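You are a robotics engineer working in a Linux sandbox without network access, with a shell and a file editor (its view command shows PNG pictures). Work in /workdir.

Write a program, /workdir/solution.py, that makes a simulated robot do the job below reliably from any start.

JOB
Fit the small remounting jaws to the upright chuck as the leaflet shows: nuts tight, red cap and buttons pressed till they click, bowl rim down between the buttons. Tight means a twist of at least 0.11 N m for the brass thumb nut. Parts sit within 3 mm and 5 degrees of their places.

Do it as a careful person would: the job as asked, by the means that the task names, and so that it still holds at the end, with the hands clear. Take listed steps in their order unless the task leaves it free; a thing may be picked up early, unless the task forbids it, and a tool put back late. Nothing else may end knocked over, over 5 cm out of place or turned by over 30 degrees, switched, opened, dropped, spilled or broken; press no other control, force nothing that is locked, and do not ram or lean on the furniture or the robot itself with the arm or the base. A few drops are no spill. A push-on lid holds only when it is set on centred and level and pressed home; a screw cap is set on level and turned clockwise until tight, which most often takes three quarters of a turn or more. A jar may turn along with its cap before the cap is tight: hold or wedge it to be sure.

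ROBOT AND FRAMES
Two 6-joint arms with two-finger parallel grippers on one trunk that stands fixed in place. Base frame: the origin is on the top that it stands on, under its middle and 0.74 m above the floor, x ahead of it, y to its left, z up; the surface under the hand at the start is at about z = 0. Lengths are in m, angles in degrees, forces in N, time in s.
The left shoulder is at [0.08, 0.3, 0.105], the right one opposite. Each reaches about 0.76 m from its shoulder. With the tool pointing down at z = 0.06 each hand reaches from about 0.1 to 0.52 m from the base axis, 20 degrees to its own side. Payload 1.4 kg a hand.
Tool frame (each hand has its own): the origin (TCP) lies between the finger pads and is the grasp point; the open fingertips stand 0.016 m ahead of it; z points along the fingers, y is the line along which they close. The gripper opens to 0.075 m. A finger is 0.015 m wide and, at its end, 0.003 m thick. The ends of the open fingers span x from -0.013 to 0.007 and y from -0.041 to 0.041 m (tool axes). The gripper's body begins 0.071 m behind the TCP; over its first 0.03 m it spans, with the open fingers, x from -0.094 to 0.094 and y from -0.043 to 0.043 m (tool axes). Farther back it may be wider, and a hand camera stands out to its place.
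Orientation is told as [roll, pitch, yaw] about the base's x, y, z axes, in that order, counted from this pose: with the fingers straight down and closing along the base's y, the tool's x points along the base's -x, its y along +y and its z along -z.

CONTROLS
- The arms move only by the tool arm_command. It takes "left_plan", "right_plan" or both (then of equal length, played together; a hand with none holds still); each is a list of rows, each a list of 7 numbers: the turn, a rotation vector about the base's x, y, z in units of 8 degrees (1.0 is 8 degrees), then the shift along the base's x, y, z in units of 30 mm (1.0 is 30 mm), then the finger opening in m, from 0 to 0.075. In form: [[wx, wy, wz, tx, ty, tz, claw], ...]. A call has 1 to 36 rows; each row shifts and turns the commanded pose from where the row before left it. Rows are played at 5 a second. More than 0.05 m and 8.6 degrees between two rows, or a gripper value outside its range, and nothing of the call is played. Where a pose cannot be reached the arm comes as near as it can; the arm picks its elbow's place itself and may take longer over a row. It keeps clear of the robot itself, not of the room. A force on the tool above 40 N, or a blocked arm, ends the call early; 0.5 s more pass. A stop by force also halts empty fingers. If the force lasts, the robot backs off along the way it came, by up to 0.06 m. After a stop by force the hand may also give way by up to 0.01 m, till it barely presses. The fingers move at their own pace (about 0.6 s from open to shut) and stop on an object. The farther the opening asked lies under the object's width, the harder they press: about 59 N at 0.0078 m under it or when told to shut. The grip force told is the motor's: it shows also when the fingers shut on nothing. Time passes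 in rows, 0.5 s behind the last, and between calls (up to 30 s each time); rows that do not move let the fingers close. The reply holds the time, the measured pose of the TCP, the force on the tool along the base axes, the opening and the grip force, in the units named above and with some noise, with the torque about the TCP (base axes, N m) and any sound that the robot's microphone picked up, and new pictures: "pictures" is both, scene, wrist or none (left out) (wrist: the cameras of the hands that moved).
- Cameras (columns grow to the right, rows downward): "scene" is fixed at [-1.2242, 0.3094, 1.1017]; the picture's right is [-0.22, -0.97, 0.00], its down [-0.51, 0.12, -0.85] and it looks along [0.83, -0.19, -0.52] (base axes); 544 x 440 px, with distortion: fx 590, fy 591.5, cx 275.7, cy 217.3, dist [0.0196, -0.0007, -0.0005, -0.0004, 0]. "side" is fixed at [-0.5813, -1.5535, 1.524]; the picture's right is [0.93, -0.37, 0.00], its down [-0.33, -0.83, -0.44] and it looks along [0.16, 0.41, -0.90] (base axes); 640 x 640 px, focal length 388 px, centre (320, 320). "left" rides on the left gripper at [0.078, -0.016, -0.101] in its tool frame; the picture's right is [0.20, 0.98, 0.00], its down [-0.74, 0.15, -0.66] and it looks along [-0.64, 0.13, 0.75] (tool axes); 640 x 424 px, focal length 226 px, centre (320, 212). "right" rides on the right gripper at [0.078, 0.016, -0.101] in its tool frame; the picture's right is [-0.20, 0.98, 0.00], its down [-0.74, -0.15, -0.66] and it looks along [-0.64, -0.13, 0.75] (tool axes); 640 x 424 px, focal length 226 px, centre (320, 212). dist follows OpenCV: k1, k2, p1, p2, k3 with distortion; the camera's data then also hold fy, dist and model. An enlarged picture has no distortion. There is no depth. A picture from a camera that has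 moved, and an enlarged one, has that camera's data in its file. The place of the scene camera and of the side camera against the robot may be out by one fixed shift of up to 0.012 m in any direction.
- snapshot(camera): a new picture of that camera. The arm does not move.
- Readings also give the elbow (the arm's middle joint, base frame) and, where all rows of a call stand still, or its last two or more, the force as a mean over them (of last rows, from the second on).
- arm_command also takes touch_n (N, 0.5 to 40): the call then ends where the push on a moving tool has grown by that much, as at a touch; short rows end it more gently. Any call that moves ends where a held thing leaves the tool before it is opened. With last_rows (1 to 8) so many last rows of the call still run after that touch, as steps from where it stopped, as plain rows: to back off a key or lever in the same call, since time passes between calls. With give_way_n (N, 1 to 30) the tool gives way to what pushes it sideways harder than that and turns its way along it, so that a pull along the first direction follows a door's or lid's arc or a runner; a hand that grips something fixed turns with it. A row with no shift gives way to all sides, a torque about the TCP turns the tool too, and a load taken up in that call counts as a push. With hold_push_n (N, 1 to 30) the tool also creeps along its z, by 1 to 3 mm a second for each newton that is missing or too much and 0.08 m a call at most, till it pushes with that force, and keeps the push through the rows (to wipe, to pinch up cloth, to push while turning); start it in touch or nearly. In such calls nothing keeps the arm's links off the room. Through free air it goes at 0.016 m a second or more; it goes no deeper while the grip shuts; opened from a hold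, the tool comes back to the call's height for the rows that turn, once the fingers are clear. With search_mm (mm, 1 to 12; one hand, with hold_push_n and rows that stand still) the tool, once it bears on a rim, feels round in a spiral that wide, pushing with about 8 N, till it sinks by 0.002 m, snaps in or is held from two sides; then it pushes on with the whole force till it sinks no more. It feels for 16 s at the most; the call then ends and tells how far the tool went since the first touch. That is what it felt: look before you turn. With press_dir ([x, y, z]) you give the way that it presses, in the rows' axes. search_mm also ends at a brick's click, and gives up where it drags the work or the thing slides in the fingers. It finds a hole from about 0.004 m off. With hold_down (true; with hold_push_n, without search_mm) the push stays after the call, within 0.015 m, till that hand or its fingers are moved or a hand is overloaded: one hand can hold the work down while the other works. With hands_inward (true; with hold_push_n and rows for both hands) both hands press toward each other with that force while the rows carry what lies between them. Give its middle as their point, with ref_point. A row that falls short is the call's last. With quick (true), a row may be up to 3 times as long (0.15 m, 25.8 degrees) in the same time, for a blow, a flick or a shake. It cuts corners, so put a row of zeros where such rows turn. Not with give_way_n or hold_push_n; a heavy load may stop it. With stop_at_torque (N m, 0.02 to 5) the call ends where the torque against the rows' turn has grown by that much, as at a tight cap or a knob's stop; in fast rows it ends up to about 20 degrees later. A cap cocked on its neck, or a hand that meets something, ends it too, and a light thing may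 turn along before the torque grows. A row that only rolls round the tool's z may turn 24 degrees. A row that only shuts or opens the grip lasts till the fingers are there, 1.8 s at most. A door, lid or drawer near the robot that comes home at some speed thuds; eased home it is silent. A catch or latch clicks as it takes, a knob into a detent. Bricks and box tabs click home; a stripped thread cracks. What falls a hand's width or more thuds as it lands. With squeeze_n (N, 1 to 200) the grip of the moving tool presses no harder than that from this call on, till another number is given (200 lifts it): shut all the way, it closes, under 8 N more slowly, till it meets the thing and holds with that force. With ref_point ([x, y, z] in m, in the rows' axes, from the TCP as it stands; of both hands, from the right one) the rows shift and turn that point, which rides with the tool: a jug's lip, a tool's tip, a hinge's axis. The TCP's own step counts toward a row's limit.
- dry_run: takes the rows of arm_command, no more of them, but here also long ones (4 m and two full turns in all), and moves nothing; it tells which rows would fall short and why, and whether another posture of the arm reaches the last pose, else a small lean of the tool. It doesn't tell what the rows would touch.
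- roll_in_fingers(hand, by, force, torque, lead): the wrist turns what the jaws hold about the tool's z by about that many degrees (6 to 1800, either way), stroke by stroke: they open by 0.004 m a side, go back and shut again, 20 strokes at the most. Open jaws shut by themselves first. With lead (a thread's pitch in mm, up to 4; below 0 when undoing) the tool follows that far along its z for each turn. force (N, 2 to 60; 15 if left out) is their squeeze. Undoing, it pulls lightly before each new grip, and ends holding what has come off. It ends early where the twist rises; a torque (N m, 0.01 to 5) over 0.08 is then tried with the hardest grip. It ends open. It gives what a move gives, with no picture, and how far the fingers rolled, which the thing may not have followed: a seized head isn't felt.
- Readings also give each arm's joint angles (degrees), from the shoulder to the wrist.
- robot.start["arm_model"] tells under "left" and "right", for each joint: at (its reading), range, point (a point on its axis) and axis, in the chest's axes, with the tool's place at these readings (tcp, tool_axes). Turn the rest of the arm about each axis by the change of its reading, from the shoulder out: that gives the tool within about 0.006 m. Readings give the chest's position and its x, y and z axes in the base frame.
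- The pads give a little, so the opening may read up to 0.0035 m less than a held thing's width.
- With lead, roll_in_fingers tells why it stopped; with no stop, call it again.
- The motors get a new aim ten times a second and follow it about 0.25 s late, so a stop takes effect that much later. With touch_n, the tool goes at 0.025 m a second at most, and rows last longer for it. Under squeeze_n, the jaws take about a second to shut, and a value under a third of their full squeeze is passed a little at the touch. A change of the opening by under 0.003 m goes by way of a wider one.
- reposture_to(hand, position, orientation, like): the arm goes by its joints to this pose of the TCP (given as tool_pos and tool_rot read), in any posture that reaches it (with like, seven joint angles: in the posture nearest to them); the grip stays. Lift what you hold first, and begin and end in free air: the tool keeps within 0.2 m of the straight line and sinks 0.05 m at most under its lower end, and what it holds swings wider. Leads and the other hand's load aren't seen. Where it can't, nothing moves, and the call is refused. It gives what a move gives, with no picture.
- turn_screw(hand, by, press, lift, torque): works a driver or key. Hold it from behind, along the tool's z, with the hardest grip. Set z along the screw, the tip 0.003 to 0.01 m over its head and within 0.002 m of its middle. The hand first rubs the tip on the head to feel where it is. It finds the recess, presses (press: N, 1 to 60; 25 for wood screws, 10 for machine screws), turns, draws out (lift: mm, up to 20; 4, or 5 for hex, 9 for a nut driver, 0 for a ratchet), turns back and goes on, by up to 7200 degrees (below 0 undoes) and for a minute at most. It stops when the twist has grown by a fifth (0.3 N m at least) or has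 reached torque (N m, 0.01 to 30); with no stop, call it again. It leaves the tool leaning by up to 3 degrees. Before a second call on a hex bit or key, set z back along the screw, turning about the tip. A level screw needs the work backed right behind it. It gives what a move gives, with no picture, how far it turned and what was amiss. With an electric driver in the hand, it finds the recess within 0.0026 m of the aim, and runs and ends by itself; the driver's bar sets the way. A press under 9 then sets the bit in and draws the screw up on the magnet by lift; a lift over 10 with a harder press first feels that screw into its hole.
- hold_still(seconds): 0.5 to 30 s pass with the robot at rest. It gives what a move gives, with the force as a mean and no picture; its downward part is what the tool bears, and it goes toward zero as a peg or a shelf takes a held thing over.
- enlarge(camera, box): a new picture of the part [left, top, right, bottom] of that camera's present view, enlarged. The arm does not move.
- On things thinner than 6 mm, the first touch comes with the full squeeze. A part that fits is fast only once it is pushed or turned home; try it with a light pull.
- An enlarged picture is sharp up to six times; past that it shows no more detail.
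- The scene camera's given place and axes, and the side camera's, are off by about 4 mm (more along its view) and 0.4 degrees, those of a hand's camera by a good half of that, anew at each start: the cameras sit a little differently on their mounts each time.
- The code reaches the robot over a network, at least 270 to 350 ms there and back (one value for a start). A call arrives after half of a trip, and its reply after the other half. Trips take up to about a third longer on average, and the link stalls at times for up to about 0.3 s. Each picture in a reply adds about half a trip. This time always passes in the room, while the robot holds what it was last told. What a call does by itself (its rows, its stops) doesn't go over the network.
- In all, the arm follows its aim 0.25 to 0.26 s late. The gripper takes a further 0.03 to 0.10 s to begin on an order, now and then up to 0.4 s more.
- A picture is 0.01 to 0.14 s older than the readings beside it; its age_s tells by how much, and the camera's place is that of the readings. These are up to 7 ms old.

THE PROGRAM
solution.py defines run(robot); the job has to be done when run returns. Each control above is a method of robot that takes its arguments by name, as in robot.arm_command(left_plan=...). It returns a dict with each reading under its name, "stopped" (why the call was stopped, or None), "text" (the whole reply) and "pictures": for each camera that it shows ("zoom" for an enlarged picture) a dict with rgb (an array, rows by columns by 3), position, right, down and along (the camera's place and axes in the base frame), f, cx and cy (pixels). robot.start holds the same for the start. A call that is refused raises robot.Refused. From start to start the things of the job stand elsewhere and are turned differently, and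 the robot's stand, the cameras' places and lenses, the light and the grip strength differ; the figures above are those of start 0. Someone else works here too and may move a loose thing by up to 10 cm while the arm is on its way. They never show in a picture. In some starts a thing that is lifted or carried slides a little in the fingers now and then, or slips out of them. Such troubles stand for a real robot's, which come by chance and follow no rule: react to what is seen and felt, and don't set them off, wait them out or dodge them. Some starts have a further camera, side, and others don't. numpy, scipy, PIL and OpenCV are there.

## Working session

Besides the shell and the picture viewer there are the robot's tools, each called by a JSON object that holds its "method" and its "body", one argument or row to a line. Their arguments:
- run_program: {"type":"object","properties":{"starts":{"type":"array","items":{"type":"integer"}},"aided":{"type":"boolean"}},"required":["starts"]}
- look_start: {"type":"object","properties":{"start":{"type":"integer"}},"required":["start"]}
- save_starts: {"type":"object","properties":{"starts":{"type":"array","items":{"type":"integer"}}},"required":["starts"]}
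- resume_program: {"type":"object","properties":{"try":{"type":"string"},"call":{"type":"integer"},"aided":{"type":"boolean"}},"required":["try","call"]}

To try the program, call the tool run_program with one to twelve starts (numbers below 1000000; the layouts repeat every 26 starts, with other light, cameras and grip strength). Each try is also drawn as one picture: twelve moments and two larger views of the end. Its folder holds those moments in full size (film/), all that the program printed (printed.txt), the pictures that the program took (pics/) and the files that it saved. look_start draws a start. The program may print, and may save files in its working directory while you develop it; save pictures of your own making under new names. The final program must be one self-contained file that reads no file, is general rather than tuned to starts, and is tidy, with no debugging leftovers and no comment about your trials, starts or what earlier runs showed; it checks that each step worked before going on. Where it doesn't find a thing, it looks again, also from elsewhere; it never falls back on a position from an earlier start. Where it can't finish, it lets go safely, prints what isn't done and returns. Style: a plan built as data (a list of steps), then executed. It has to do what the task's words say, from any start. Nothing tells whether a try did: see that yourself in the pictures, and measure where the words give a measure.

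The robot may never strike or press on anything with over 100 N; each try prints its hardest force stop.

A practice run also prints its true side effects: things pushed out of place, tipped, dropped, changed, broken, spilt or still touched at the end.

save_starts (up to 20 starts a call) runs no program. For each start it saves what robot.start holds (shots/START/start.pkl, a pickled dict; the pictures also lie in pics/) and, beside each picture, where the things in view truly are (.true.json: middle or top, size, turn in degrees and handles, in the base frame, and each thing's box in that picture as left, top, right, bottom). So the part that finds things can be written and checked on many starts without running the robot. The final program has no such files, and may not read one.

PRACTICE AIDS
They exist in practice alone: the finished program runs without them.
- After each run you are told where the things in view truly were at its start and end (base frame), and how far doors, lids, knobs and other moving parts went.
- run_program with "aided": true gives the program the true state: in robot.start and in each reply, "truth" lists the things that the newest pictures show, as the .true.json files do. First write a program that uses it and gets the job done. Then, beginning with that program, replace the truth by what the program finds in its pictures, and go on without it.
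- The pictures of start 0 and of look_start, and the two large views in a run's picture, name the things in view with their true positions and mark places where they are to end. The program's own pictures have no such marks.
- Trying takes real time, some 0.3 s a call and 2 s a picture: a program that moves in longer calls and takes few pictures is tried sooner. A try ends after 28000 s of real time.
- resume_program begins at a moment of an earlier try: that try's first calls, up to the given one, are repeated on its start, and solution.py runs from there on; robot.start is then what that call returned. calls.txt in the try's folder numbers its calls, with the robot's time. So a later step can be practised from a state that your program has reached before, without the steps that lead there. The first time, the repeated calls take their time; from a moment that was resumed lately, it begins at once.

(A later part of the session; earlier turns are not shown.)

```bash
cd /workdir; cat src/a_core.py src/b_shapes.py
```

```text
"""Fit the small remounting jaws to the upright chuck, as the leaflet shows.

Everything is found with the two wrist cameras: the known shapes of the parts are
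fitted to the edges in the pictures. The same fits tell where the hand truly is,
which the soft arms' own readings do not.
"""
import contextlib
import itertools
import re
from collections import namedtuple

import cv2
import numpy as np
from scipy import ndimage
from scipy.linalg import block_diag
from scipy.optimize import linear_sum_assignment
from scipy.spatial import ConvexHull
from scipy.spatial.transform import Rotation

MM = 1e-3
DEG = np.pi / 180
HANDS = ("left", "right")


# ---------------------------------------------------------------- poses

def shift(x=0.0, y=0.0, z=0.0):
    T = np.eye(4)
    T[:3, 3] = x, y, z
    return T


def turn(axis, angle):
    c, s = np.cos(angle), np.sin(angle)
    j, k = (axis + 1) % 3, (axis + 2) % 3
    T = np.eye(4)
    T[j, j] = T[k, k] = c
    T[k, j], T[j, k] = s, -s
    return T


def level(x, y, z, yaw=0.0):
    return shift(x, y, z) @ turn(2, yaw)


def twist(v):
    """The pose made of a rotation vector v[:3] and a shift v[3:]."""
    T = shift(*v[3:])
    T[:3, :3] = cv2.Rodrigues(np.array(v[:3], float))[0]
    return T


def inv(T):
    U = np.eye(4)
    U[:3, :3] = T[:3, :3].T
    U[:3, 3] = -T[:3, :3].T @ T[:3, 3]
    return U


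def carry(T, points):
    """The points as moved by one pose, or by each of many."""
    points = np.asarray(points)
    return points @ np.swapaxes(T[..., :3, :3], -1, -2) + (T[..., None, :3, 3] if T.ndim > 2 else T[:3, 3])


def gap(A, B):
    """The turn and the shift, in base axes, that take pose A to pose B."""
    spin = Rotation.from_matrix(B[:3, :3] @ A[:3, :3].T).as_rotvec()
    return np.r_[spin, B[:3, 3] - A[:3, 3]]


def moved(T, v):
    """Pose T turned by v[:3] about its own origin and shifted by v[3:], in base axes."""
    U = T.copy()
    U[:3, :3] = twist(v)[:3, :3] @ T[:3, :3]
    U[:3, 3] += v[3:]
    return U


def raised(T, height):
    return shift(z=height) @ T


def heading(T):
    return np.arctan2(T[1, 0], T[0, 0])


def lean(T):
    return np.arccos(np.clip(T[2, 2], -1, 1))


def apart(a, b):
    return np.linalg.norm((a - b)[..., :2], axis=-1)


def sizes(turns, shifts):
    """Three turns in degrees and three shifts in mm as one vector."""
    return np.r_[np.ones(3) * turns * DEG, np.ones(3) * shifts * MM]


def lever(arm):
    """Maps a turn and a shift at one point to those at the point that lies this far from it."""
    M = np.eye(6)
    M[3:, :3] = np.cross(np.eye(3), arm).T
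    return M


def unit(v):
    v = np.asarray(v, float)
    return v / np.maximum(np.linalg.norm(v, axis=-1, keepdims=True), 1e-12)


norm = np.linalg.norm
DOWN = np.diag([-1.0, 1.0, -1.0, 1.0])


# ---------------------------------------------------------------- the arm's links

SHOULDER_OUT, UPPER_ARM, FOREARM, WRIST_DROP = 0.02, 0.264, (0.245, 0.06), 0.074
WRIST_TO_TOOL = shift(-0.044, 0, -0.1663) @ DOWN
JOINT_AXES = (2, 1, 1, 1, 0, 2)
LINKS = (np.eye(4), shift(SHOULDER_OUT), shift(z=UPPER_ARM), shift(FOREARM[0], 0, FOREARM[1]),
         shift(z=-WRIST_DROP), np.eye(4))
JOINT_LOW = np.array([-140, -80, -61, -170, -80, -114]) * DEG
JOINT_HIGH = np.array([140, 110, 78, -5, 80, 114]) * DEG


def joint_frames(foot, q):
    T, frames = shift(*foot), []
    for link, axis, angle in zip(LINKS, JOINT_AXES, q):
        T = T @ link @ turn(axis, angle)
        frames.append(T)
    return frames


def tool_pose(foot, q):
    return joint_frames(foot, q)[-1] @ WRIST_TO_TOOL


def jacobian(foot, q):
    """Turn and shift of the tool (base axes) for each joint's turn."""
    frames = joint_frames(foot, q)
    tcp = (frames[-1] @ WRIST_TO_TOOL)[:3, 3]
    axes = np.array([T[:3, axis] for T, axis in zip(frames, JOINT_AXES)])
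    return np.c_[axes, np.cross(axes, tcp - np.array([T[:3, 3] for T in frames]))].T


def joint_angles(foot, T):
    """The elbow-up joint angles for one tool pose or many. Too far a pose gives a straight elbow."""
    W = T @ inv(WRIST_TO_TOOL)
    x, y, z = np.moveaxis(W[..., :3, 3] - foot, -1, 0)
    swing = np.arctan2(y, x)
    c, s = np.cos(swing)[..., None], np.sin(swing)[..., None]
    ahead, aside = c * W[..., 0, :3] + s * W[..., 1, :3], c * W[..., 1, :3] - s * W[..., 0, :3]
    pitch = np.arctan2(ahead[..., 2], W[..., 2, 2])
    r = np.hypot(x, y) - SHOULDER_OUT + WRIST_DROP * np.sin(pitch)
    z = z + WRIST_DROP * np.cos(pitch)
    a, b = UPPER_ARM, np.hypot(*FOREARM)
    bend = np.arccos(np.clip((r * r + z * z - a * a - b * b) / (2 * a * b), -1, 1))
    shoulder = np.arctan2(r, z) - np.arctan2(b * np.sin(bend), a + b * np.cos(bend))
    elbow = bend - np.arctan2(*FOREARM)
    return np.stack([swing, shoulder, elbow, pitch - shoulder - elbow, -np.arcsin(np.clip(aside[..., 2], -1, 1)),
                     np.arctan2(aside[..., 0], aside[..., 1])], axis=-1)


def joint_room(q):
    """How far the joint that is nearest to its end still is from it."""
    return np.minimum(q - JOINT_LOW, JOINT_HIGH - q).min(-1)


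def nominal_camera(hand):
    side = 1 if hand == "right" else -1
    along = unit([-0.6433, -0.1327 * side, 0.754])
    right = np.array([-0.202 * side, 0.9794, 0])
    right = unit(right - along * (right @ along))
    T = shift(0.0786, 0.016 * side, -0.1)
    T[:3, :3] = np.c_[right, np.cross(along, right), along]
    return T


# ---------------------------------------------------------------- shapes

# How the colour changes across an edge, going toward its inner side.
ANY = np.zeros(3)
LIGHT = unit([1.0, 0.5, 0.0])
DARK = -LIGHT
WARM = unit([1.0, -1.0, 0.0])
YELLOW = unit([0.35, 0.15, -1.0])

Edges = namedtuple("Edges", "points tangents inward colours")


def join(edges):
    return Edges(*(np.vstack(part) for part in zip(*edges)))


def ring(radius, z, angles, centre=(0, 0)):
    return np.c_[centre[0] + radius * np.cos(angles), centre[1] + radius * np.sin(angles), z + 0 * angles]


def arc_edge(radius, z, colour, count, centre=(0, 0), middle=0.0, span=np.pi):
    angles = middle + span * ((np.arange(count) + 0.5) * 2 / count - 1)
    out = ring(1, 0, angles)
    return Edges(ring(radius, z, angles, centre), np.cross([0, 0, 1], out), -out, np.tile(colour, (count, 1)))


def line_edge(a, b, inward, colour, count):
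    a, b = np.asarray(a, float), np.asarray(b, float)
    points = a + (b - a) * ((np.arange(count) + 0.5) / count)[:, None]
    return Edges(points, *(np.tile(v, (count, 1)) for v in (unit(b - a), unit(inward), colour)))


def lathe(profile, centre=(0, 0), sides=48):
    """Points on a turned body with this profile of (radius, height) in mm."""
    angles = np.arange(sides) * 2 * np.pi / sides
    return np.vstack([ring(r * MM, z * MM, angles, centre) for r, z in profile])


def box(x, y, z):
    return np.array(list(itertools.product(x, y, z))) * MM


class Solid:
    """A convex piece. With a colour, its outline is used for fitting."""

    def __init__(self, points, colour=None, count=40, coarse=None):
        self.points, self.colour, self.count = points, colour, count
        self.centre = (points.min(0) + points.max(0)) / 2
        self.radius = norm(points - self.centre, axis=1).max()
        hull = ConvexHull(points if coarse is None else points[::coarse])
        self.planes = np.unique(hull.equations.round(6), axis=0)

    def outline(self, eye):
        """The edge that the piece shows against what lies behind it."""
        ahead = unit(self.centre - eye)
        across = unit(np.cross(ahead, np.eye(3)[np.argmin(abs(ahead))]))
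        rays = self.points - eye
        flat = rays @ np.c_[across, np.cross(ahead, across)] / (rays @ ahead)[:, None]
        order = cv2.convexHull(flat.astype(np.float32), returnPoints=False).ravel()
        order = np.r_[order, order[0]]
        run = np.r_[0, np.cumsum(norm(np.diff(flat[order], axis=0), axis=1))]
        at = (np.arange(self.count) + 0.5) * run[-1] / self.count
        i = np.searchsorted(run, at) - 1
        a, b = self.points[order[i]], self.points[order[i + 1]]
        points = a + (b - a) * ((at - run[i]) / (run[i + 1] - run[i]))[:, None]
        return Edges(points, unit(b - a), unit(self.centre - points), np.tile(self.colour, (self.count, 1)))

    def hides(self, eye, points, margin):
        """Which points lie behind the piece, grown by the margin."""
        rays = points - eye
        length = norm(rays, axis=1)
        miss = norm(np.cross(rays, self.centre - eye), axis=1) / length
        near = np.flatnonzero(miss < self.radius + abs(margin))
        hidden = np.zeros(len(points), bool)
        if len(near):
            outside = self.planes[:, :3] @ eye + self.planes[:, 3] - margin
            slope = rays[near] @ self.planes[:, :3].T
            cut = -outside / np.where(abs(slope) < 1e-12, 1e-12, slope)
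            enter = np.where(slope < 0, cut, 0).max(1)
            leave = np.where(slope >= 0, cut, 1).min(1)
            hidden[near] = (enter < leave) & ((1 - enter) * length[near] > 3 * max(margin, 0))
        return hidden


class Shape:
    """Solids, further edges on them (marks), and a tint: the logs of R/G, B/G and G, less the table's."""

    def __init__(self, name, solids, marks=(), tint=(0, 0, 0)):
        self.name, self.solids, self.tint = name, solids, np.array(tint)
        self.marks = [join(marks)] if marks else []
        self.points = np.vstack([s.points for s in solids])
        self.middle = (self.points.min(0) + self.points.max(0)) / 2

    def edges(self, eye):
        edges = join(self.marks + [s.outline(eye) for s in self.solids if s.colour is not None])
        shown = ~self.hides(eye, edges.points, -0.4 * MM)
        return Edges(*(a[shown] for a in edges))

    def hides(self, eye, points, margin):
        return np.any([s.hides(eye, points, margin) for s in self.solids], axis=0)


class Thing:
    def __init__(self, shape, pose):
        self.shape, self.pose = shape, pose

    def within(self, frame):
        return Thing(self.shape, frame @ self.pose)

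    @property
    def centre(self):
        return carry(self.pose, self.shape.middle)

    def edges(self, eye):
        e, R = self.shape.edges(carry(inv(self.pose), eye)), self.pose[:3, :3]
        return Edges(carry(self.pose, e.points), e.tangents @ R.T, e.inward @ R.T, e.colours)

    def hides(self, eye, points, margin):
        back = inv(self.pose)
        return self.shape.hides(carry(back, eye), carry(back, points), margin)

    def pieces(self):
        return [carry(self.pose, s.points) for s in self.shape.solids]


# A part's origin is on its axis, in the face that it sits on. A quarter's is on the
# chuck's axis, with x along its middle line. The chuck's is in the top of its jaws.
CHUCK_TOP, BORE_DEPTH, STUD_HEIGHT = 72.5 * MM, 8 * MM, 19.2 * MM
STUD_RADIUS, PIN_RADIUS, PIN_ANGLE = 46 * MM, 43.5 * MM, 27 * DEG
INNER, OUTER, PLY = 34 * MM, 92 * MM, 12 * MM
BUTTON_RADIUS, BUTTON_ANGLE = 80 * MM, 22.5 * DEG
BOARD_TOP = 18 * MM
BLACK_TINT = (0.21, 0.19, -0.85)


def polar(radius, angle):
    return radius * np.cos(angle), radius * np.sin(angle)


def wedge(radii, heights, middle, span):
    return np.vstack([ring(r, z, middle + np.linspace(-span, span, 4)) for r in radii for z in heights])


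def quarter_shape():
    holes = [(polar(STUD_RADIUS, 0), 3.2 * MM)]
    for side in (1, -1):
        holes.append((polar(PIN_RADIUS, side * PIN_ANGLE), 2.67 * MM))
        holes += [(polar(r * MM, side * BUTTON_ANGLE), 2.88 * MM) for r in (56, 68, 80)]
    marks = [arc_edge(r, PLY, DARK, 10, centre) for centre, r in holes]
    marks += [arc_edge(OUTER, PLY, LIGHT, 40, span=43 * DEG), arc_edge(INNER, PLY, DARK, 16, span=41 * DEG)]
    for side in (1, -1):
        along, inward = unit([1, side, 0]), unit([1, -side, 0])
        start = inward * 0.64 * MM + [0, 0, PLY]
        marks.append(line_edge(start + along * 36 * MM, start + along * 90 * MM, inward, LIGHT, 18))
    solids = [Solid(wedge((INNER, OUTER), (0, PLY), a * DEG, 15 * DEG)) for a in (-29.5, 0, 29.5)]
    return Shape("quarter", solids, marks, (0.31, -0.02, 0.4))


def chuck_shape():
    marks = [arc_edge(11.05 * MM, -BORE_DEPTH, ANY, 24)]
    solids = [Solid(lathe([(52, -64), (52, -9)], sides=16))]
    for angle in np.arange(4) * 90 * DEG:
        marks += [arc_edge(52.5 * MM, 0, ANY, 22, middle=angle, span=42 * DEG),
                  arc_edge(18 * MM, 0, ANY, 8, middle=angle, span=36 * DEG)]
        along, across = ring(1, 0, np.array([45, 135]) * DEG + angle)
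        for side in (1, -1):
            start = across * side * 1.5 * MM
            marks.append(line_edge(start + along * 21 * MM, start + along * 50 * MM, across, ANY, 7))
            solids += [Solid(wedge((19 * MM, 52 * MM), (-BORE_DEPTH, 0), angle + side * 22 * DEG, 22 * DEG)),
                       Solid(lathe([(2.5, 0), (2.5, 7), (1.5, 8)], polar(PIN_RADIUS, angle + side * PIN_ANGLE), 8))]
        stud = lathe([(2.9, 0.4), (2.9, 17.7), (1.9, STUD_HEIGHT / MM)], polar(STUD_RADIUS, angle), 16)
        solids.append(Solid(stud, LIGHT, 16))
    return Shape("chuck", solids, marks, BLACK_TINT)


def button_shape():
    head = [(9, 0), (9, 13.5), (8.67, 14.75), (7.75, 15.67), (6.5, 16)]
    return Shape("button", [Solid(lathe(head), DARK, 44, 4), Solid(lathe([(2.8, -10), (2.8, 0)], sides=16))],
                 tint=BLACK_TINT)


def nut_shape():
    return Shape("nut", [Solid(lathe([(10.8, 5), (10.8, 13), (10.3, 14)]), YELLOW, 44, 4),
                         Solid(lathe([(6, 0), (6, 5)], sides=16))],
                 [arc_edge(3.3 * MM, 14 * MM, DARK, 20), arc_edge(10.3 * MM, 14 * MM, ANY, 30)], (0.47, -0.84, 0.15))


def cap_shape():
    return Shape("cap", [Solid(lathe([(14.9, 0), (14.9, 2.6)]), WARM, 48, 4),
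                         Solid(lathe([(7, 3), (6.6, 16), (5.6, 17)]), ANY, 30, 4),
                         Solid(lathe([(10.5, -8), (10.5, 0)], sides=16))], tint=(1.3, 0.05, -0.7))


def bowl_shape():
    profile = [(70, 0), (70, 12), (69.1, 20), (66, 30), (59.7, 38), (52, 45), (43.4, 50), (32, 54)]
    return Shape("bowl", [Solid(lathe(profile), WARM, 110, 4), Solid(lathe([(22, 54), (22, 63)], sides=16))],
                 [arc_edge(22.1 * MM, 63 * MM, ANY, 50)], (0.52, -0.37, 0.08))


QUARTER, CHUCK, BUTTON = quarter_shape(), chuck_shape(), button_shape()
NUT, CAP, BOWL = nut_shape(), cap_shape(), bowl_shape()
BOARD = Shape("board", [Solid(box((-105, 105), (-63, 63), (0, BOARD_TOP / MM)), WARM, 150)], tint=(0.48, -0.22, -0.1))
CHUCK_BASE = Shape("base", [Solid(lathe([(82, 0), (82, 10)], sides=16))])

# One finger's corners in mm, in tool axes, with y counted from its pad.
FINGER = np.array([[8.08, -0.75, 13.26], [-6.45, -0.13, 15.23], [-39.03, 1.36, -22.45],
                   [6.31, 3.69, 11.55], [6.26, 7.53, -10.46], [7.03, 17.98, -37.45]])
FINGER_TIP = [[7.5, -0.5, 14], [-7.2, -0.5, 15.4], [6, 3.6, 14], [-7.2, 3, 15.4]]
FINGER_WAIST = [[7, 0, -10], [-29, 0, -10], [6, 7.5, -10], [-29, 5, -10]]
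FINGER_ROOT = [[7, 1, -62], [-74, 1, -62], [7, 28, -62], [-74, 28, -62]]


def finger_shape(side):
    mirror = np.array([1, side, 1]) * MM
    corners = FINGER * mirror
    spans = ((0, 1, [0, 0, -1], 5), (1, 2, [1, 0, 0], 16), (3, 4, [0, -side, 0], 12), (4, 5, [0, -side, 0], 12))
    marks = [line_edge(0.85 * corners[a] + 0.15 * corners[b], 0.15 * corners[a] + 0.85 * corners[b], inward, DARK, n)
             for a, b, inward, n in spans]
    end = corners[0] + [0, side * 1.6 * MM, 0]
    marks.append(line_edge(end - [0, 0.4 * MM, 0], end + [0, 0.4 * MM, 0], [0, 0, -1], DARK, 3))
    solids = [Solid(np.array(part) * mirror) for part in (FINGER_TIP + FINGER_WAIST, FINGER_WAIST + FINGER_ROOT)]
    return Shape("finger", solids, marks)


FINGERS = {side: finger_shape(side) for side in (1, -1)}
PALM = Shape("palm", [Solid(box((-94, 7), (-48, 48), (-130, -60)))])


def gripper(opening):
    return [Thing(FINGERS[side], shift(y=side * opening / 2)) for side in (1, -1)] + [Thing(PALM, np.eye(4))]


def hand_points(opening):
    """Points all over the fingers, the palm, the camera and the wrist, with some room round them."""
    finger = np.vstack([np.linspace(FINGER_TIP, FINGER_WAIST, 4).reshape(-1, 3),
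                        np.linspace(FINGER_WAIST, FINGER_ROOT, 5).reshape(-1, 3)])
    finger = np.vstack([finger, (finger[::2] + finger[1::2]) / 2]) * MM + [0, opening / 2, 0]
    across = np.linspace(-42, 42, 7)
    return np.vstack([finger, finger * [1, -1, 1], box(np.linspace(-102, 18, 7), (-54, 0, 54), [-60]),
                      box([101], across, [-81]), box([117], across, [-102]),
                      box((-100, 12), (-50, 50), (-130, -240))])
```

```bash
cd /workdir; cat src/c_vision.py src/d_hand.py
```

```text
# ---------------------------------------------------------------- fitting shapes to pictures

class Picture:
    def __init__(self, data):
        self.rgb = cv2.GaussianBlur(np.asarray(data["rgb"], np.float32), (0, 0), 0.6)
        self.f = data["f"]
        self.centre = np.array([data["cx"], data["cy"]]) - 0.5
        self.size = np.array(self.rgb.shape[1::-1])

    def project(self, camera, points):
        local = (points - camera[:3, 3]) @ camera[:3, :3]
        return self.centre + self.f * local[..., :2] / np.maximum(local[..., 2:], 1e-3)

    def inside(self, pixels, border=2):
        return np.all((pixels > border) & (pixels < self.size - 1 - border), axis=-1)

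    def sample(self, pixels, image=None):
        pixels = np.clip(pixels, -1e4, 1e4).astype(np.float32)
        return cv2.remap(self.rgb if image is None else image, pixels[..., 0], pixels[..., 1],
                         cv2.INTER_LINEAR, borderMode=cv2.BORDER_REPLICATE)

    def tints(self):
        red, green, blue = np.moveaxis(np.log(self.rgb + 4), -1, 0)
        return np.dstack([red - green, blue - green, green])

    def cover(self, camera, things):
        """The pixels in which these things show."""
        mask = np.zeros(self.rgb.shape[:2], np.uint8)
        for points in (piece for thing in things for piece in thing.pieces()):
            if ((points - camera[:3, 3]) @ camera[:3, 2]).min() > 0.01:
                cv2.fillConvexPoly(mask, cv2.convexHull(self.project(camera, points).astype(np.int32)), 1)
        return cv2.dilate(mask, np.ones((7, 7), np.uint8)) > 0

    def normals(self, camera, edges):
        """Where the edge points show, and the direction across each toward its inner side."""
        pixels = self.project(camera, edges.points)
        along = unit(self.project(camera, edges.points + 1e-4 * edges.tangents) - pixels)
        across = along[:, ::-1] * [1, -1]
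        inner = self.project(camera, edges.points + 1e-4 * edges.inward) - pixels
        return pixels, across * np.where((inner * across).sum(1) < 0, -1, 1)[:, None]

    def find_edges(self, pixels, across, colours, reach):
        """For each point: how far across it the best edge lies, and that edge's contrast."""
        step = 0.5 if reach < 8 else 1.0
        offsets = np.arange(-np.ceil(reach / step) - 3, np.ceil(reach / step) + 4) * step
        line = pixels[:, None] + across[:, None] * offsets[:, None]
        aside = (across[:, ::-1] * [1, -1])[:, None]
        values = sum(self.sample(line + k * aside) for k in (-1, 0, 1)) / 3
        slope = ndimage.gaussian_filter1d(values, 0.7 / step, axis=1, order=1, mode="nearest") / step
        strength = contrast(slope, colours[:, None])
        peak = (strength[:, 1:-1] >= strength[:, :-2]) & (strength[:, 1:-1] > strength[:, 2:])
        nearness = np.exp(-0.7 * (offsets[1:-1] / reach) ** 2) * (abs(offsets[1:-1]) <= reach)
        merit = np.sqrt(np.maximum(strength[:, 1:-1], 0)) * peak * nearness
        rows, best = np.arange(len(pixels)), merit.argmax(1) + 1
        before, top, after = (strength[rows, best + k] for k in (-1, 0, 1))
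        fine = np.clip(0.5 * (before - after) / np.minimum(before - 2 * top + after, -1e-6), -1, 1)
        return offsets[best] + step * fine, top * (merit.max(1) > 0)


def contrast(slope, colours):
    signed = (slope * colours).sum(-1)
    return np.where(np.any(colours != 0, axis=-1), signed, norm(slope, axis=-1) * 0.7)


def visible_edges(camera, things, others, margin=1.0 * MM):
    """The things' edges that nothing hides, and the index of the thing that each belongs to."""
    eye, parts, owners = camera[:3, 3], [], []
    for index, thing in enumerate(things):
        edges = thing.edges(eye)
        parts.append(edges)
        owners.append(np.full(len(edges.points), index))
    edges, owners = join(parts), np.concatenate(owners)
    shown = (edges.points - eye) @ camera[:3, 2] > 0.02
    for index, thing in enumerate(things):
        if len(things) > 1:
            shown &= ~(thing.hides(eye, edges.points, 0.3 * MM) & (owners != index))
    for other in others:
        shown &= ~other.hides(eye, edges.points, margin)
    return Edges(*(a[shown] for a in edges)), owners[shown]


Fit = namedtuple("Fit", "change quality count spread shares")
NO_FIT = Fit(np.zeros(6), 0.0, 0, np.eye(6), np.zeros(0))
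FAINT = 1.6
FINE_REACHES = (3.5, 2.5, 1.5, 0.8, 0.6)


def fit(pictures, camera, things, others, pivot, doubt, reaches, start=None):
    """The rigid change that brings the things onto the edges in the pictures.

    doubt is the covariance of the change: turns about and shifts along the
    pivot's axes. reaches says how far the edges are sought in each round, in mm.
    """
    x = np.zeros(6) if start is None else np.array(start, float)
    prior = np.linalg.inv(doubt)

    def seen_from():
        return pivot @ inv(twist(x)) @ inv(pivot) @ camera

    for reach in reaches:
        view = seen_from()
        back = view @ inv(camera)
        hiding = [other.within(back) for other in others]
        edges, owners = visible_edges(view, things, hiding, max(1.0, reach / 2) * MM)
        rounds, free = [], np.ones(len(owners), bool)
        for picture in sorted(pictures, key=lambda p: -p.f):
            pixels, across = picture.normals(view, edges)
            scale = picture.f / np.maximum((edges.points - view[:3, 3]) @ view[:3, 2], 0.02)
            use = free & picture.inside(pixels, 4)
            if use.sum() < 3:
                continue
            free &= ~use
            span = max(1.5, reach * MM * np.median(scale[use]))
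            offset, strength = picture.find_edges(pixels[use], across[use], edges.colours[use], span)
            noise = np.hypot(0.25, max(0.1, reach / 6) * MM * scale[use])
            rounds.append((picture, carry(inv(pivot), edges.points[use]), pixels[use] + across[use] * offset[:, None],
                           across[use], np.clip(strength / FAINT - 1, 0, 3) / 3, noise, owners[use]))
        if not rounds:
            return NO_FIT
        for _ in range(5):
            information, pull, good = prior.copy(), -prior @ x, []
            for picture, points, found, across, trust, noise, _ in rounds:
                to_camera = inv(camera) @ pivot
                turned = points @ twist(x)[:3, :3].T
                local = carry(to_camera, turned + x[3:])
                error = ((picture.centre + picture.f * local[:, :2] / local[:, 2:] - found) * across).sum(1)
                push = np.c_[across, -(across * local[:, :2]).sum(1) / local[:, 2]] * picture.f / local[:, 2:]
                push = push @ to_camera[:3, :3]
                rows = np.c_[np.cross(turned, push), push]
                weight = trust / (1 + (error / noise / 1.5) ** 2) ** 2 / noise ** 2 / 4
                information += (rows * weight[:, None]).T @ rows
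                pull -= rows.T @ (weight * error)
                good.append((abs(error) < 2 * noise) & (trust > 0))
            x += np.linalg.solve(information, pull)
    good, owners = np.concatenate(good), np.concatenate([r[-1] for r in rounds])
    shares = np.bincount(owners, good, len(things)) / np.maximum(np.bincount(owners, None, len(things)), 8)
    return Fit(x, good.mean(), int(good.sum()), np.linalg.inv(information), shares)


def scan(picture, camera, things, others, pivot, extent, step, yaws=(0.0,)):
    """The shift in the pivot's plane and the turn about its z at which the things' edges match best."""
    distance = max(norm(pivot[:3, 3] - camera[:3, 3]), 0.05)
    blurred = cv2.GaussianBlur(picture.rgb, (0, 0), max(0.5, 0.4 * step * picture.f / distance))
    slopes = [cv2.Sobel(blurred, cv2.CV_32F, 1 - k, k) / 8 for k in (0, 1)]
    ticks = np.arange(-np.ceil(extent / step), np.ceil(extent / step) + 1) * step
    grid = np.array([(x, y, 0) for x in ticks for y in ticks if np.hypot(x, y) <= extent + step])
    best = (-1.0, np.zeros(6))
    for yaw in yaws:
        change = pivot @ turn(2, yaw) @ inv(pivot)
        edges, _ = visible_edges(camera, [thing.within(change) for thing in things], others)
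        if len(edges.points) < 8:
            continue
        edges = Edges(*(a[::len(a) // 250 + 1] for a in edges))
        _, across = picture.normals(camera, edges)
        pixels = picture.project(camera, edges.points + (grid @ pivot[:3, :3].T)[:, None])
        slope = sum(picture.sample(pixels, slopes[k]) * across[:, k, None] for k in (0, 1))
        strength = np.clip(contrast(slope, edges.colours), 0, None)
        inside = picture.inside(pixels)
        score = (inside * strength / (strength + 4)).sum(1) / np.maximum(inside.sum(1), 0.6 * inside.sum(1).max() + 1)
        i = score.argmax()
        if score[i] > best[0]:
            best = (score[i], np.r_[0, 0, yaw, grid[i]])
    return best[1]




# ---------------------------------------------------------------- finding things by their colour

class Grid:
    """A value for each cell of a level area."""

    def __init__(self, cell, low=(-0.2, -0.9), high=(0.9, 0.9)):
        self.cell, self.low = cell, np.array(low)
        self.values = np.zeros(np.ceil((np.array(high) - low) / cell).astype(int) + 1, np.float32)

    def index(self, points):
        return np.round((points[..., :2] - self.low) / self.cell).astype(np.int32)

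    def at(self, points):
        i = np.clip(self.index(points), 0, np.array(self.values.shape) - 1)
        return self.values[i[..., 0], i[..., 1]]

    def points(self):
        return np.dstack([np.moveaxis(np.indices(self.values.shape), 0, -1) * self.cell + self.low, 0 * self.values])

    def pile(self, things):
        """Sets each cell to the height of the things above it."""
        layers = []
        for points in (piece for thing in things for piece in thing.pieces()):
            heights = np.linspace(points[:, 2].min(), points[:, 2].max(), 5)
            layers += [(top, points[points[:, 2] >= bottom]) for bottom, top in zip(heights, heights[1:])]
        for top, points in sorted(layers, key=lambda layer: layer[0]):
            cv2.fillConvexPoly(self.values, cv2.convexHull(self.index(points)[:, ::-1].copy()), max(float(top), 0.0))
        return self


def table_tint(picture):
    """The tint of the green table top."""
    tints = picture.tints().reshape(-1, 3)[::5]
    green = tints[(tints[:, 0] < -0.12) & (tints[:, 1] < -0.08) & (tints[:, 2] > 3.6)]
    if len(green) < 1500:
        return None
    return np.median(green[norm((green - np.median(green, axis=0))[:, :2], axis=1) < 0.08], axis=0)


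def likeness(tints, tint):
    """How much each pixel looks like this tint, from 0 to 1."""
    spread = np.array([0.08 + 0.16 * abs(tint[0]), 0.1 + 0.2 * abs(tint[1]), 0.3 + 0.3 * abs(tint[2])])
    return (1 / (1 + (((tints - tint) / spread) ** 2).sum(-1) ** 2 / 9)).astype(np.float32)


def stencil(thing, count=48):
    """Points on top of the thing, and points just beside it, low and high."""
    size = np.ptp(carry(thing.pose, thing.shape.points), axis=0)[:2].max()
    grid = Grid(size / 40, (-0.8 * size,) * 2, (0.8 * size,) * 2).pile([thing])
    filled, points = grid.values > 0, grid.points()
    away = ndimage.distance_transform_edt(~filled)
    inside = (points + grid.values[..., None] * [0, 0, 1])[ndimage.binary_erosion(filled, iterations=2)]
    beside = points[(away > 1.5) & (away < 3)]
    inside, beside = (p[np.argsort(np.arctan2(p[:, 1], p[:, 0]))][np.linspace(0, len(p) - 1, count).astype(int)]
                      for p in (inside, beside))
    return np.array([inside, beside, beside + [0, 0, np.median(inside[:, 2])]])


def blots(picture, camera, alike, blind, thing, places, yaws):
    """The places and turns at which the thing would explain the pixels of its colour, the best first."""
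    points = stencil(thing)
    tops = places + [0, 0, np.median(points[0, :, 2])]
    pixels = picture.project(camera, tops)
    seen = picture.inside(pixels) & ((tops - camera[:3, 3]) @ camera[:3, 2] > 0.03)
    places, pixels = places[seen], pixels[seen].astype(int)
    places = places[cv2.blur(alike * ~blind, (11, 11))[pixels[:, 1], pixels[:, 0]] > 0.2][:30000]
    if not len(places):
        return
    image, scores = np.dstack([alike, ~blind]).astype(np.float32), []
    for yaw in yaws:
        pixels = picture.project(camera, places[:, None] + carry(turn(2, yaw), points.reshape(-1, 3)))
        values = picture.sample(pixels, image)
        known = (picture.inside(pixels) * values[..., 1]).reshape(len(places), 3, -1)
        like = values[..., 0].reshape(known.shape) * known + 0.3 * (1 - known)
        scores.append(like[:, 0].mean(1) - like[:, 1:].min(1).mean(1))
    scores = np.array(scores)
    while scores.max() > 0.25:
        i, j = np.unravel_index(scores.argmax(), scores.shape)
        yield level(*places[j], yaws[i])
        same = np.ix_(np.cos(yaws - yaws[i]) > 0.5, apart(places, places[j]) < 0.45 * np.ptp(points[0, :, 1]))
        scores[same] = 0
# ---------------------------------------------------------------- the hands

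class Trouble(Exception):
    """Something did not work out, and is worth another try."""


class GiveUp(Exception):
    """The job can't be finished."""


ROW_SHIFT, ROW_TURN, MOST_ROWS, WIDE_OPEN = 40 * MM, 8.2 * DEG, 36, 75 * MM
JOINT_LAG = np.array([0.25, 0.6, 0.5, 0.55, 0.45, 0.4]) * DEG
JOINT_PLAY = np.array([0.35, 0.02, 0.02, 0.2, 0.17, 0.15]) * DEG
JOINT_STIFFNESS = np.array([80, 80, 80, 10, 10, 10])
ROCKING = np.outer([1.2, -1.05, 0.9, -0.8, 0.7, -0.6, 0.5, -0.4, 0.3, -0.2, 0.0], [0.5, 1, -1, 1, 0.9, 0.8]) * DEG

# An arm errs by its joints' zeros, their sag, its foot's place and its tool's place,
# and by some more that holds only near one posture.
PASSING_ERROR = np.r_[JOINT_PLAY / 2, sizes(0.3, 1.0)]
ARM_ERROR = np.r_[np.full(6, 1.8 * DEG), np.full(3, 0.5 * DEG), sizes(0.5, 4), sizes(0.3, 1.2), PASSING_ERROR]


class Errors:
    """A Kalman filter for how far each tool lies from its reading and each thing from its known place."""

    def __init__(self):
        self.owners, self.state, self.spread = [], np.zeros(0), np.zeros((0, 0))

    def add(self, owner, doubt):
        self.owners += [owner] * len(doubt)
        self.state = np.r_[self.state, 0 * doubt]
        self.spread = block_diag(self.spread, np.diag(doubt ** 2))

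    def entries(self, owner):
        return np.flatnonzero([o is owner for o in self.owners])

    def remove(self, owner):
        kept = np.flatnonzero([o is not owner for o in self.owners])
        self.owners = [self.owners[i] for i in kept]
        self.state, self.spread = self.state[kept], self.spread[np.ix_(kept, kept)]

    def loosen(self, entries, doubt):
        self.spread[entries, entries] += doubt ** 2

    def fade(self, entries, keep, doubt):
        self.state[entries] *= keep
        self.spread[entries] *= keep[:, None]
        self.spread[:, entries] *= keep
        self.loosen(entries, np.sqrt(1 - keep ** 2) * doubt)

    def learn(self, effect, prior, found):
        gain = self.spread @ effect.T @ np.linalg.inv(prior)
        self.state += gain @ found.change
        self.spread += gain @ (found.spread - prior) @ gain.T
        self.spread = (self.spread + self.spread.T) / 2


class Hand:
    """One arm. Poses are true poses, unless they are called read or aim."""

    def __init__(self, robot, name, errors, both):
        self.robot, self.name, self.errors, self.both = robot, name, errors, both
        errors.add(self, ARM_ERROR)
        self.entries = errors.entries(self)
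        points = np.array(robot.start["arm_model"][name]["point"])
        self.foot = np.r_[points[0, :2], points[1, 2]] + robot.start["chest position"]
        self.mount = nominal_camera(name)
        self.claw, self.green, self.clicked = WIDE_OPEN, None, False
        self.held, self.held_first = None, None
        self.q = np.zeros(6)
        self.take_in(robot.start)
        self.aim = self.read
        self.lead = np.array([-JOINT_LAG, JOINT_LAG])

    def take_in(self, reply):
        self.read = shift(*reply[self.name + "_tool_pos"])
        self.read[:3, :3] = Rotation.from_euler("xyz", reply[self.name + "_tool_rot"], degrees=True).as_matrix()
        self.read = self.read @ DOWN
        self.opening, self.squeeze = reply[self.name + "_opening"], reply[self.name + "_finger_force"]
        self.clicked |= bool(re.search(r"heard.*(snap|click)", reply["text"]))
        before, self.q = self.q, joint_angles(self.foot, self.read)
        turns = abs(self.q - before)
        keep = np.exp(-np.r_[turns / JOINT_PLAY / 2 + 0.1, np.full(6, norm(turns) / (60 * DEG))])
        self.errors.fade(self.entries[-len(keep):], keep, PASSING_ERROR)
        self.pictures = [Picture(p) for camera, p in reply.get("pictures", {}).items() if camera == self.name]
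        return reply

    def effect(self, T):
        """How each of the arm's errors turns and shifts the tool at this pose."""
        J = jacobian(self.foot, joint_angles(self.foot, T))
        sag = J[:, 1:4] * (-J[5, 1:4] / 0.3 - [1, 0.9, 0])
        return np.c_[J, sag, lever(T[:3, 3] - self.foot), np.kron(np.eye(2), T[:3, :3]), J, np.eye(6)]

    @property
    def tool(self):
        return moved(self.read, self.effect(self.read) @ self.errors.state[self.entries])

    @property
    def camera(self):
        return self.tool @ self.mount

    def reading_at(self, pose):
        T = pose
        for _ in range(4):
            T = moved(pose, -self.effect(T) @ self.errors.state[self.entries])
        return T

    def angles_at(self, pose):
        return joint_angles(self.foot, self.reading_at(pose))

    def rough_angles(self, poses):
        """As angles_at, for many poses at once, from the main errors alone."""
        state = self.errors.state[self.entries]
        return joint_angles(self.foot + state[12:15], poses @ inv(twist(state[15:21]))) - state[:6]

    def body(self):
        """The gripper and what it holds."""
        tool = self.tool
        return [thing.within(tool) for thing in gripper(self.opening) + [self.held] * bool(self.held)]

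    def rows(self, aims):
        steps = [gap(A, B) for A, B in zip([self.aim] + aims, aims)]
        return [[float(v) for v in np.r_[step[:3] / (8 * DEG), step[3:] / (30 * MM), self.claw]] for step in steps]

    def rehearse(self, aims, last):
        """Makes sure that the robot would let the tool go through these aims and on to the last."""
        aims = aims[::-(len(aims) // (MOST_ROWS - 1) + 1)][::-1] + [last]
        if "would fall short" in self.robot.dry_run(**{self.name + "_plan": self.rows(aims)})["text"]:
            raise Trouble(f"the {self.name} hand can't get there")

    def play(self, aims, pictures="none", **options):
        """Sends the tool through these aims, or as near to them as its joints allow."""
        path, pace = [self.aim], 3.05 if options.get("quick") else 1.03
        for q in np.clip(joint_angles(self.foot, np.array(aims)), JOINT_LOW, JOINT_HIGH):
            path += self.line(path[-1], tool_pose(self.foot, q), ROW_SHIFT * pace, ROW_TURN * pace)
        rows, self.aim = self.rows(path[1:]), path[-1]
        while rows:
            rows, plan = rows[MOST_ROWS:], {self.name + "_plan": rows[:MOST_ROWS]}
            reply = self.take_in(self.robot.arm_command(**plan, pictures="none" if rows else pictures, **options))
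            if reply["stopped"] or "out of reach" in reply["text"]:
                self.halted(reply)
                reason = reply["stopped"] or "out of reach"
                if self.held or not re.search("left the tool|torque", reason):
                    raise Trouble(f"the {self.name} hand stopped: {reason}")
                break
        return reply

    def halted(self, reply):
        """After a stop, the robot aims both hands at where they are."""
        for hand in self.both:
            if hand is not self:
                hand.take_in(reply)
            hand.aim = hand.read

    @staticmethod
    def line(start, end, step=ROW_SHIFT, angle=ROW_TURN):
        change = gap(start, end)
        count = int(max(1, np.ceil(norm(change[3:]) / step), np.ceil(norm(change[:3]) / angle)))
        return [moved(start, change * (i + 1) / count) for i in range(count)]

    def swing(self, start, end):
        """Aims from one pose to another along which all joints turn evenly."""
        a, b = (joint_angles(self.foot, T) for T in (start, end))
        for count in itertools.count(1):
            aims = [start] + [tool_pose(self.foot, a + (b - a) * i / count) for i in range(1, count)] + [end]
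            steps = np.array([gap(A, B) for A, B in zip(aims, aims[1:])])
            if norm(steps[:, :3], axis=1).max() < ROW_TURN and norm(steps[:, 3:], axis=1).max() < ROW_SHIFT:
                return aims[1:]
            if count > 100:
                raise Trouble(f"the {self.name} hand can't reach that far")

    def settle(self, aims, **options):
        """Ends these aims by rocking every joint less and less, which frees it from its friction."""
        q = joint_angles(self.foot, aims[-1])
        self.play(aims + [tool_pose(self.foot, q + turns) for turns in ROCKING], **options)
        if abs(q - self.q).max() > 3 * DEG:
            self.aim, q = self.read, self.q
        self.lead = q - self.q + [-JOINT_LAG, JOINT_LAG]

    def drive(self, path, **options):
        """Turns the joints through these angles, leading each by as much as it is known to trail."""
        way = np.sign(path[-1] - self.q) * (abs(path[-1] - self.q) > 0.03 * DEG)
        lead = self.lead.mean(0) + way * (self.lead[1] - self.lead[0]) / 2
        aims = [tool_pose(self.foot, q + lead) for q in path]
        self.play(aims + aims[-1:], **options)
        return way

    def steer(self, path, **options):
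        """As drive, through free air: how far each joint then trails is kept for the next move."""
        way = self.drive(path, **options)
        for j in np.flatnonzero(way):
            self.lead[int(way[j] > 0), j] += 0.7 * np.clip(path[-1][j] - self.q[j], -0.4 * DEG, 0.4 * DEG)

    def straight(self, pose, step=12 * MM):
        return [joint_angles(self.foot, T) for T in self.line(self.read, self.reading_at(pose), step)]

    def beyond(self, pose, force):
        """The aim at which the tool, if it is held at this pose, pushes straight down with this force."""
        q = self.angles_at(pose)
        return tool_pose(self.foot, q + self.lead.mean(0) - jacobian(self.foot, q)[5] * force / JOINT_STIFFNESS)

    def press(self, pose, force, **options):
        aims = self.line(self.aim, self.beyond(pose, force), 10 * MM)
        return self.play(aims + aims[-1:] * 2, **options)

    def follow(self, poses, force, **options):
        aims = [self.beyond(pose, force) for pose in poses]
        return self.play(aims + aims[-1:], **options)

    def relax(self, **options):
        """Stops pushing."""
        self.play(self.line(self.aim, tool_pose(self.foot, self.q + self.lead.mean(0)), 15 * MM), **options)

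    def grip(self, claw, **options):
        """Opens or shuts the fingers, and waits till they have got there or press on something."""
        self.claw = claw
        for _ in range(4):
            before = self.opening
            self.play([self.aim] * 2, **options)
            if abs(self.opening - claw) < 2 * MM or abs(self.opening - before) < 0.5 * MM or claw == 0 and self.squeeze > 25:
                break

    def see(self, points=None):
        """Makes sure of a picture, and adds an enlarged one of these points."""
        if not self.pictures:
            self.pictures = [Picture(self.robot.snapshot(camera=self.name)["pictures"][self.name])]
        if points is not None:
            picture = self.pictures[0]
            pixels = np.clip(picture.project(self.camera, points), 0, picture.size)
            low, high = pixels.min(0), pixels.max(0)
            half = picture.size * np.clip(((high - low + 24) / picture.size).max(), 1 / 5, 0.6) / 2
            middle = np.clip((low + high) / 2, half, picture.size - half)
            frame = [int(v) for v in np.r_[middle - half, middle + half]]
            self.pictures.append(Picture(self.robot.enlarge(camera=self.name, box=frame)["pictures"]["zoom"]))

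    def set_camera(self):
        """Finds where the camera sits on the gripper from how the fingers show."""
        self.see(carry(self.tool, box((-40, 10), (-50, 50), (-30, 15))))
        found = fit(self.pictures, self.mount, gripper(self.claw)[:2], [], shift(*self.mount[:3, 3]),
                    np.diag(sizes(0.05, 2.5) ** 2), (7, 5, 4, 2.5, 1.5, 0.8, 0.6))
        if found.quality > 0.5:
            self.mount = moved(self.mount, -found.change)
        return found.quality > 0.5

    def check_hold(self):
        """Finds how the held part sits in the fingers: as it was taken, or else as it has slid since."""
        if self.opening < HANDLING[self.held.shape].width - 5 * MM:
            return False
        self.see()
        part, fingers = Thing(self.held.shape, self.held_first), gripper(self.opening)
        pivot, firm = shift(z=8 * MM) @ turn(0, 90 * DEG), sizes([0.3, 0.3, 1.5], [0.7, 0.7, 0.5])
        found = fit(self.pictures, self.mount, [part], fingers, pivot, np.diag(firm ** 2), FINE_REACHES)
        slid = found.quality < 0.6 or norm(found.change / firm) > 3
        if slid:
            start = scan(self.pictures[-1], self.mount, [part], fingers, pivot, 6 * MM, 1.5 * MM,
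                         np.arange(-20, 21, 4) * DEG)
            second = fit(self.pictures, self.mount, [part], fingers, pivot,
                         np.diag(sizes([1, 1, 10], [4, 4, 0.7]) ** 2), FINE_REACHES, start)
            slid = second.quality > found.quality + 0.08
            found = second if slid else found
        if found.quality > 0.4:
            self.held.pose = pivot @ twist(found.change) @ inv(pivot) @ part.pose
            self.held_first = self.held.pose if slid else self.held_first
        return True
```

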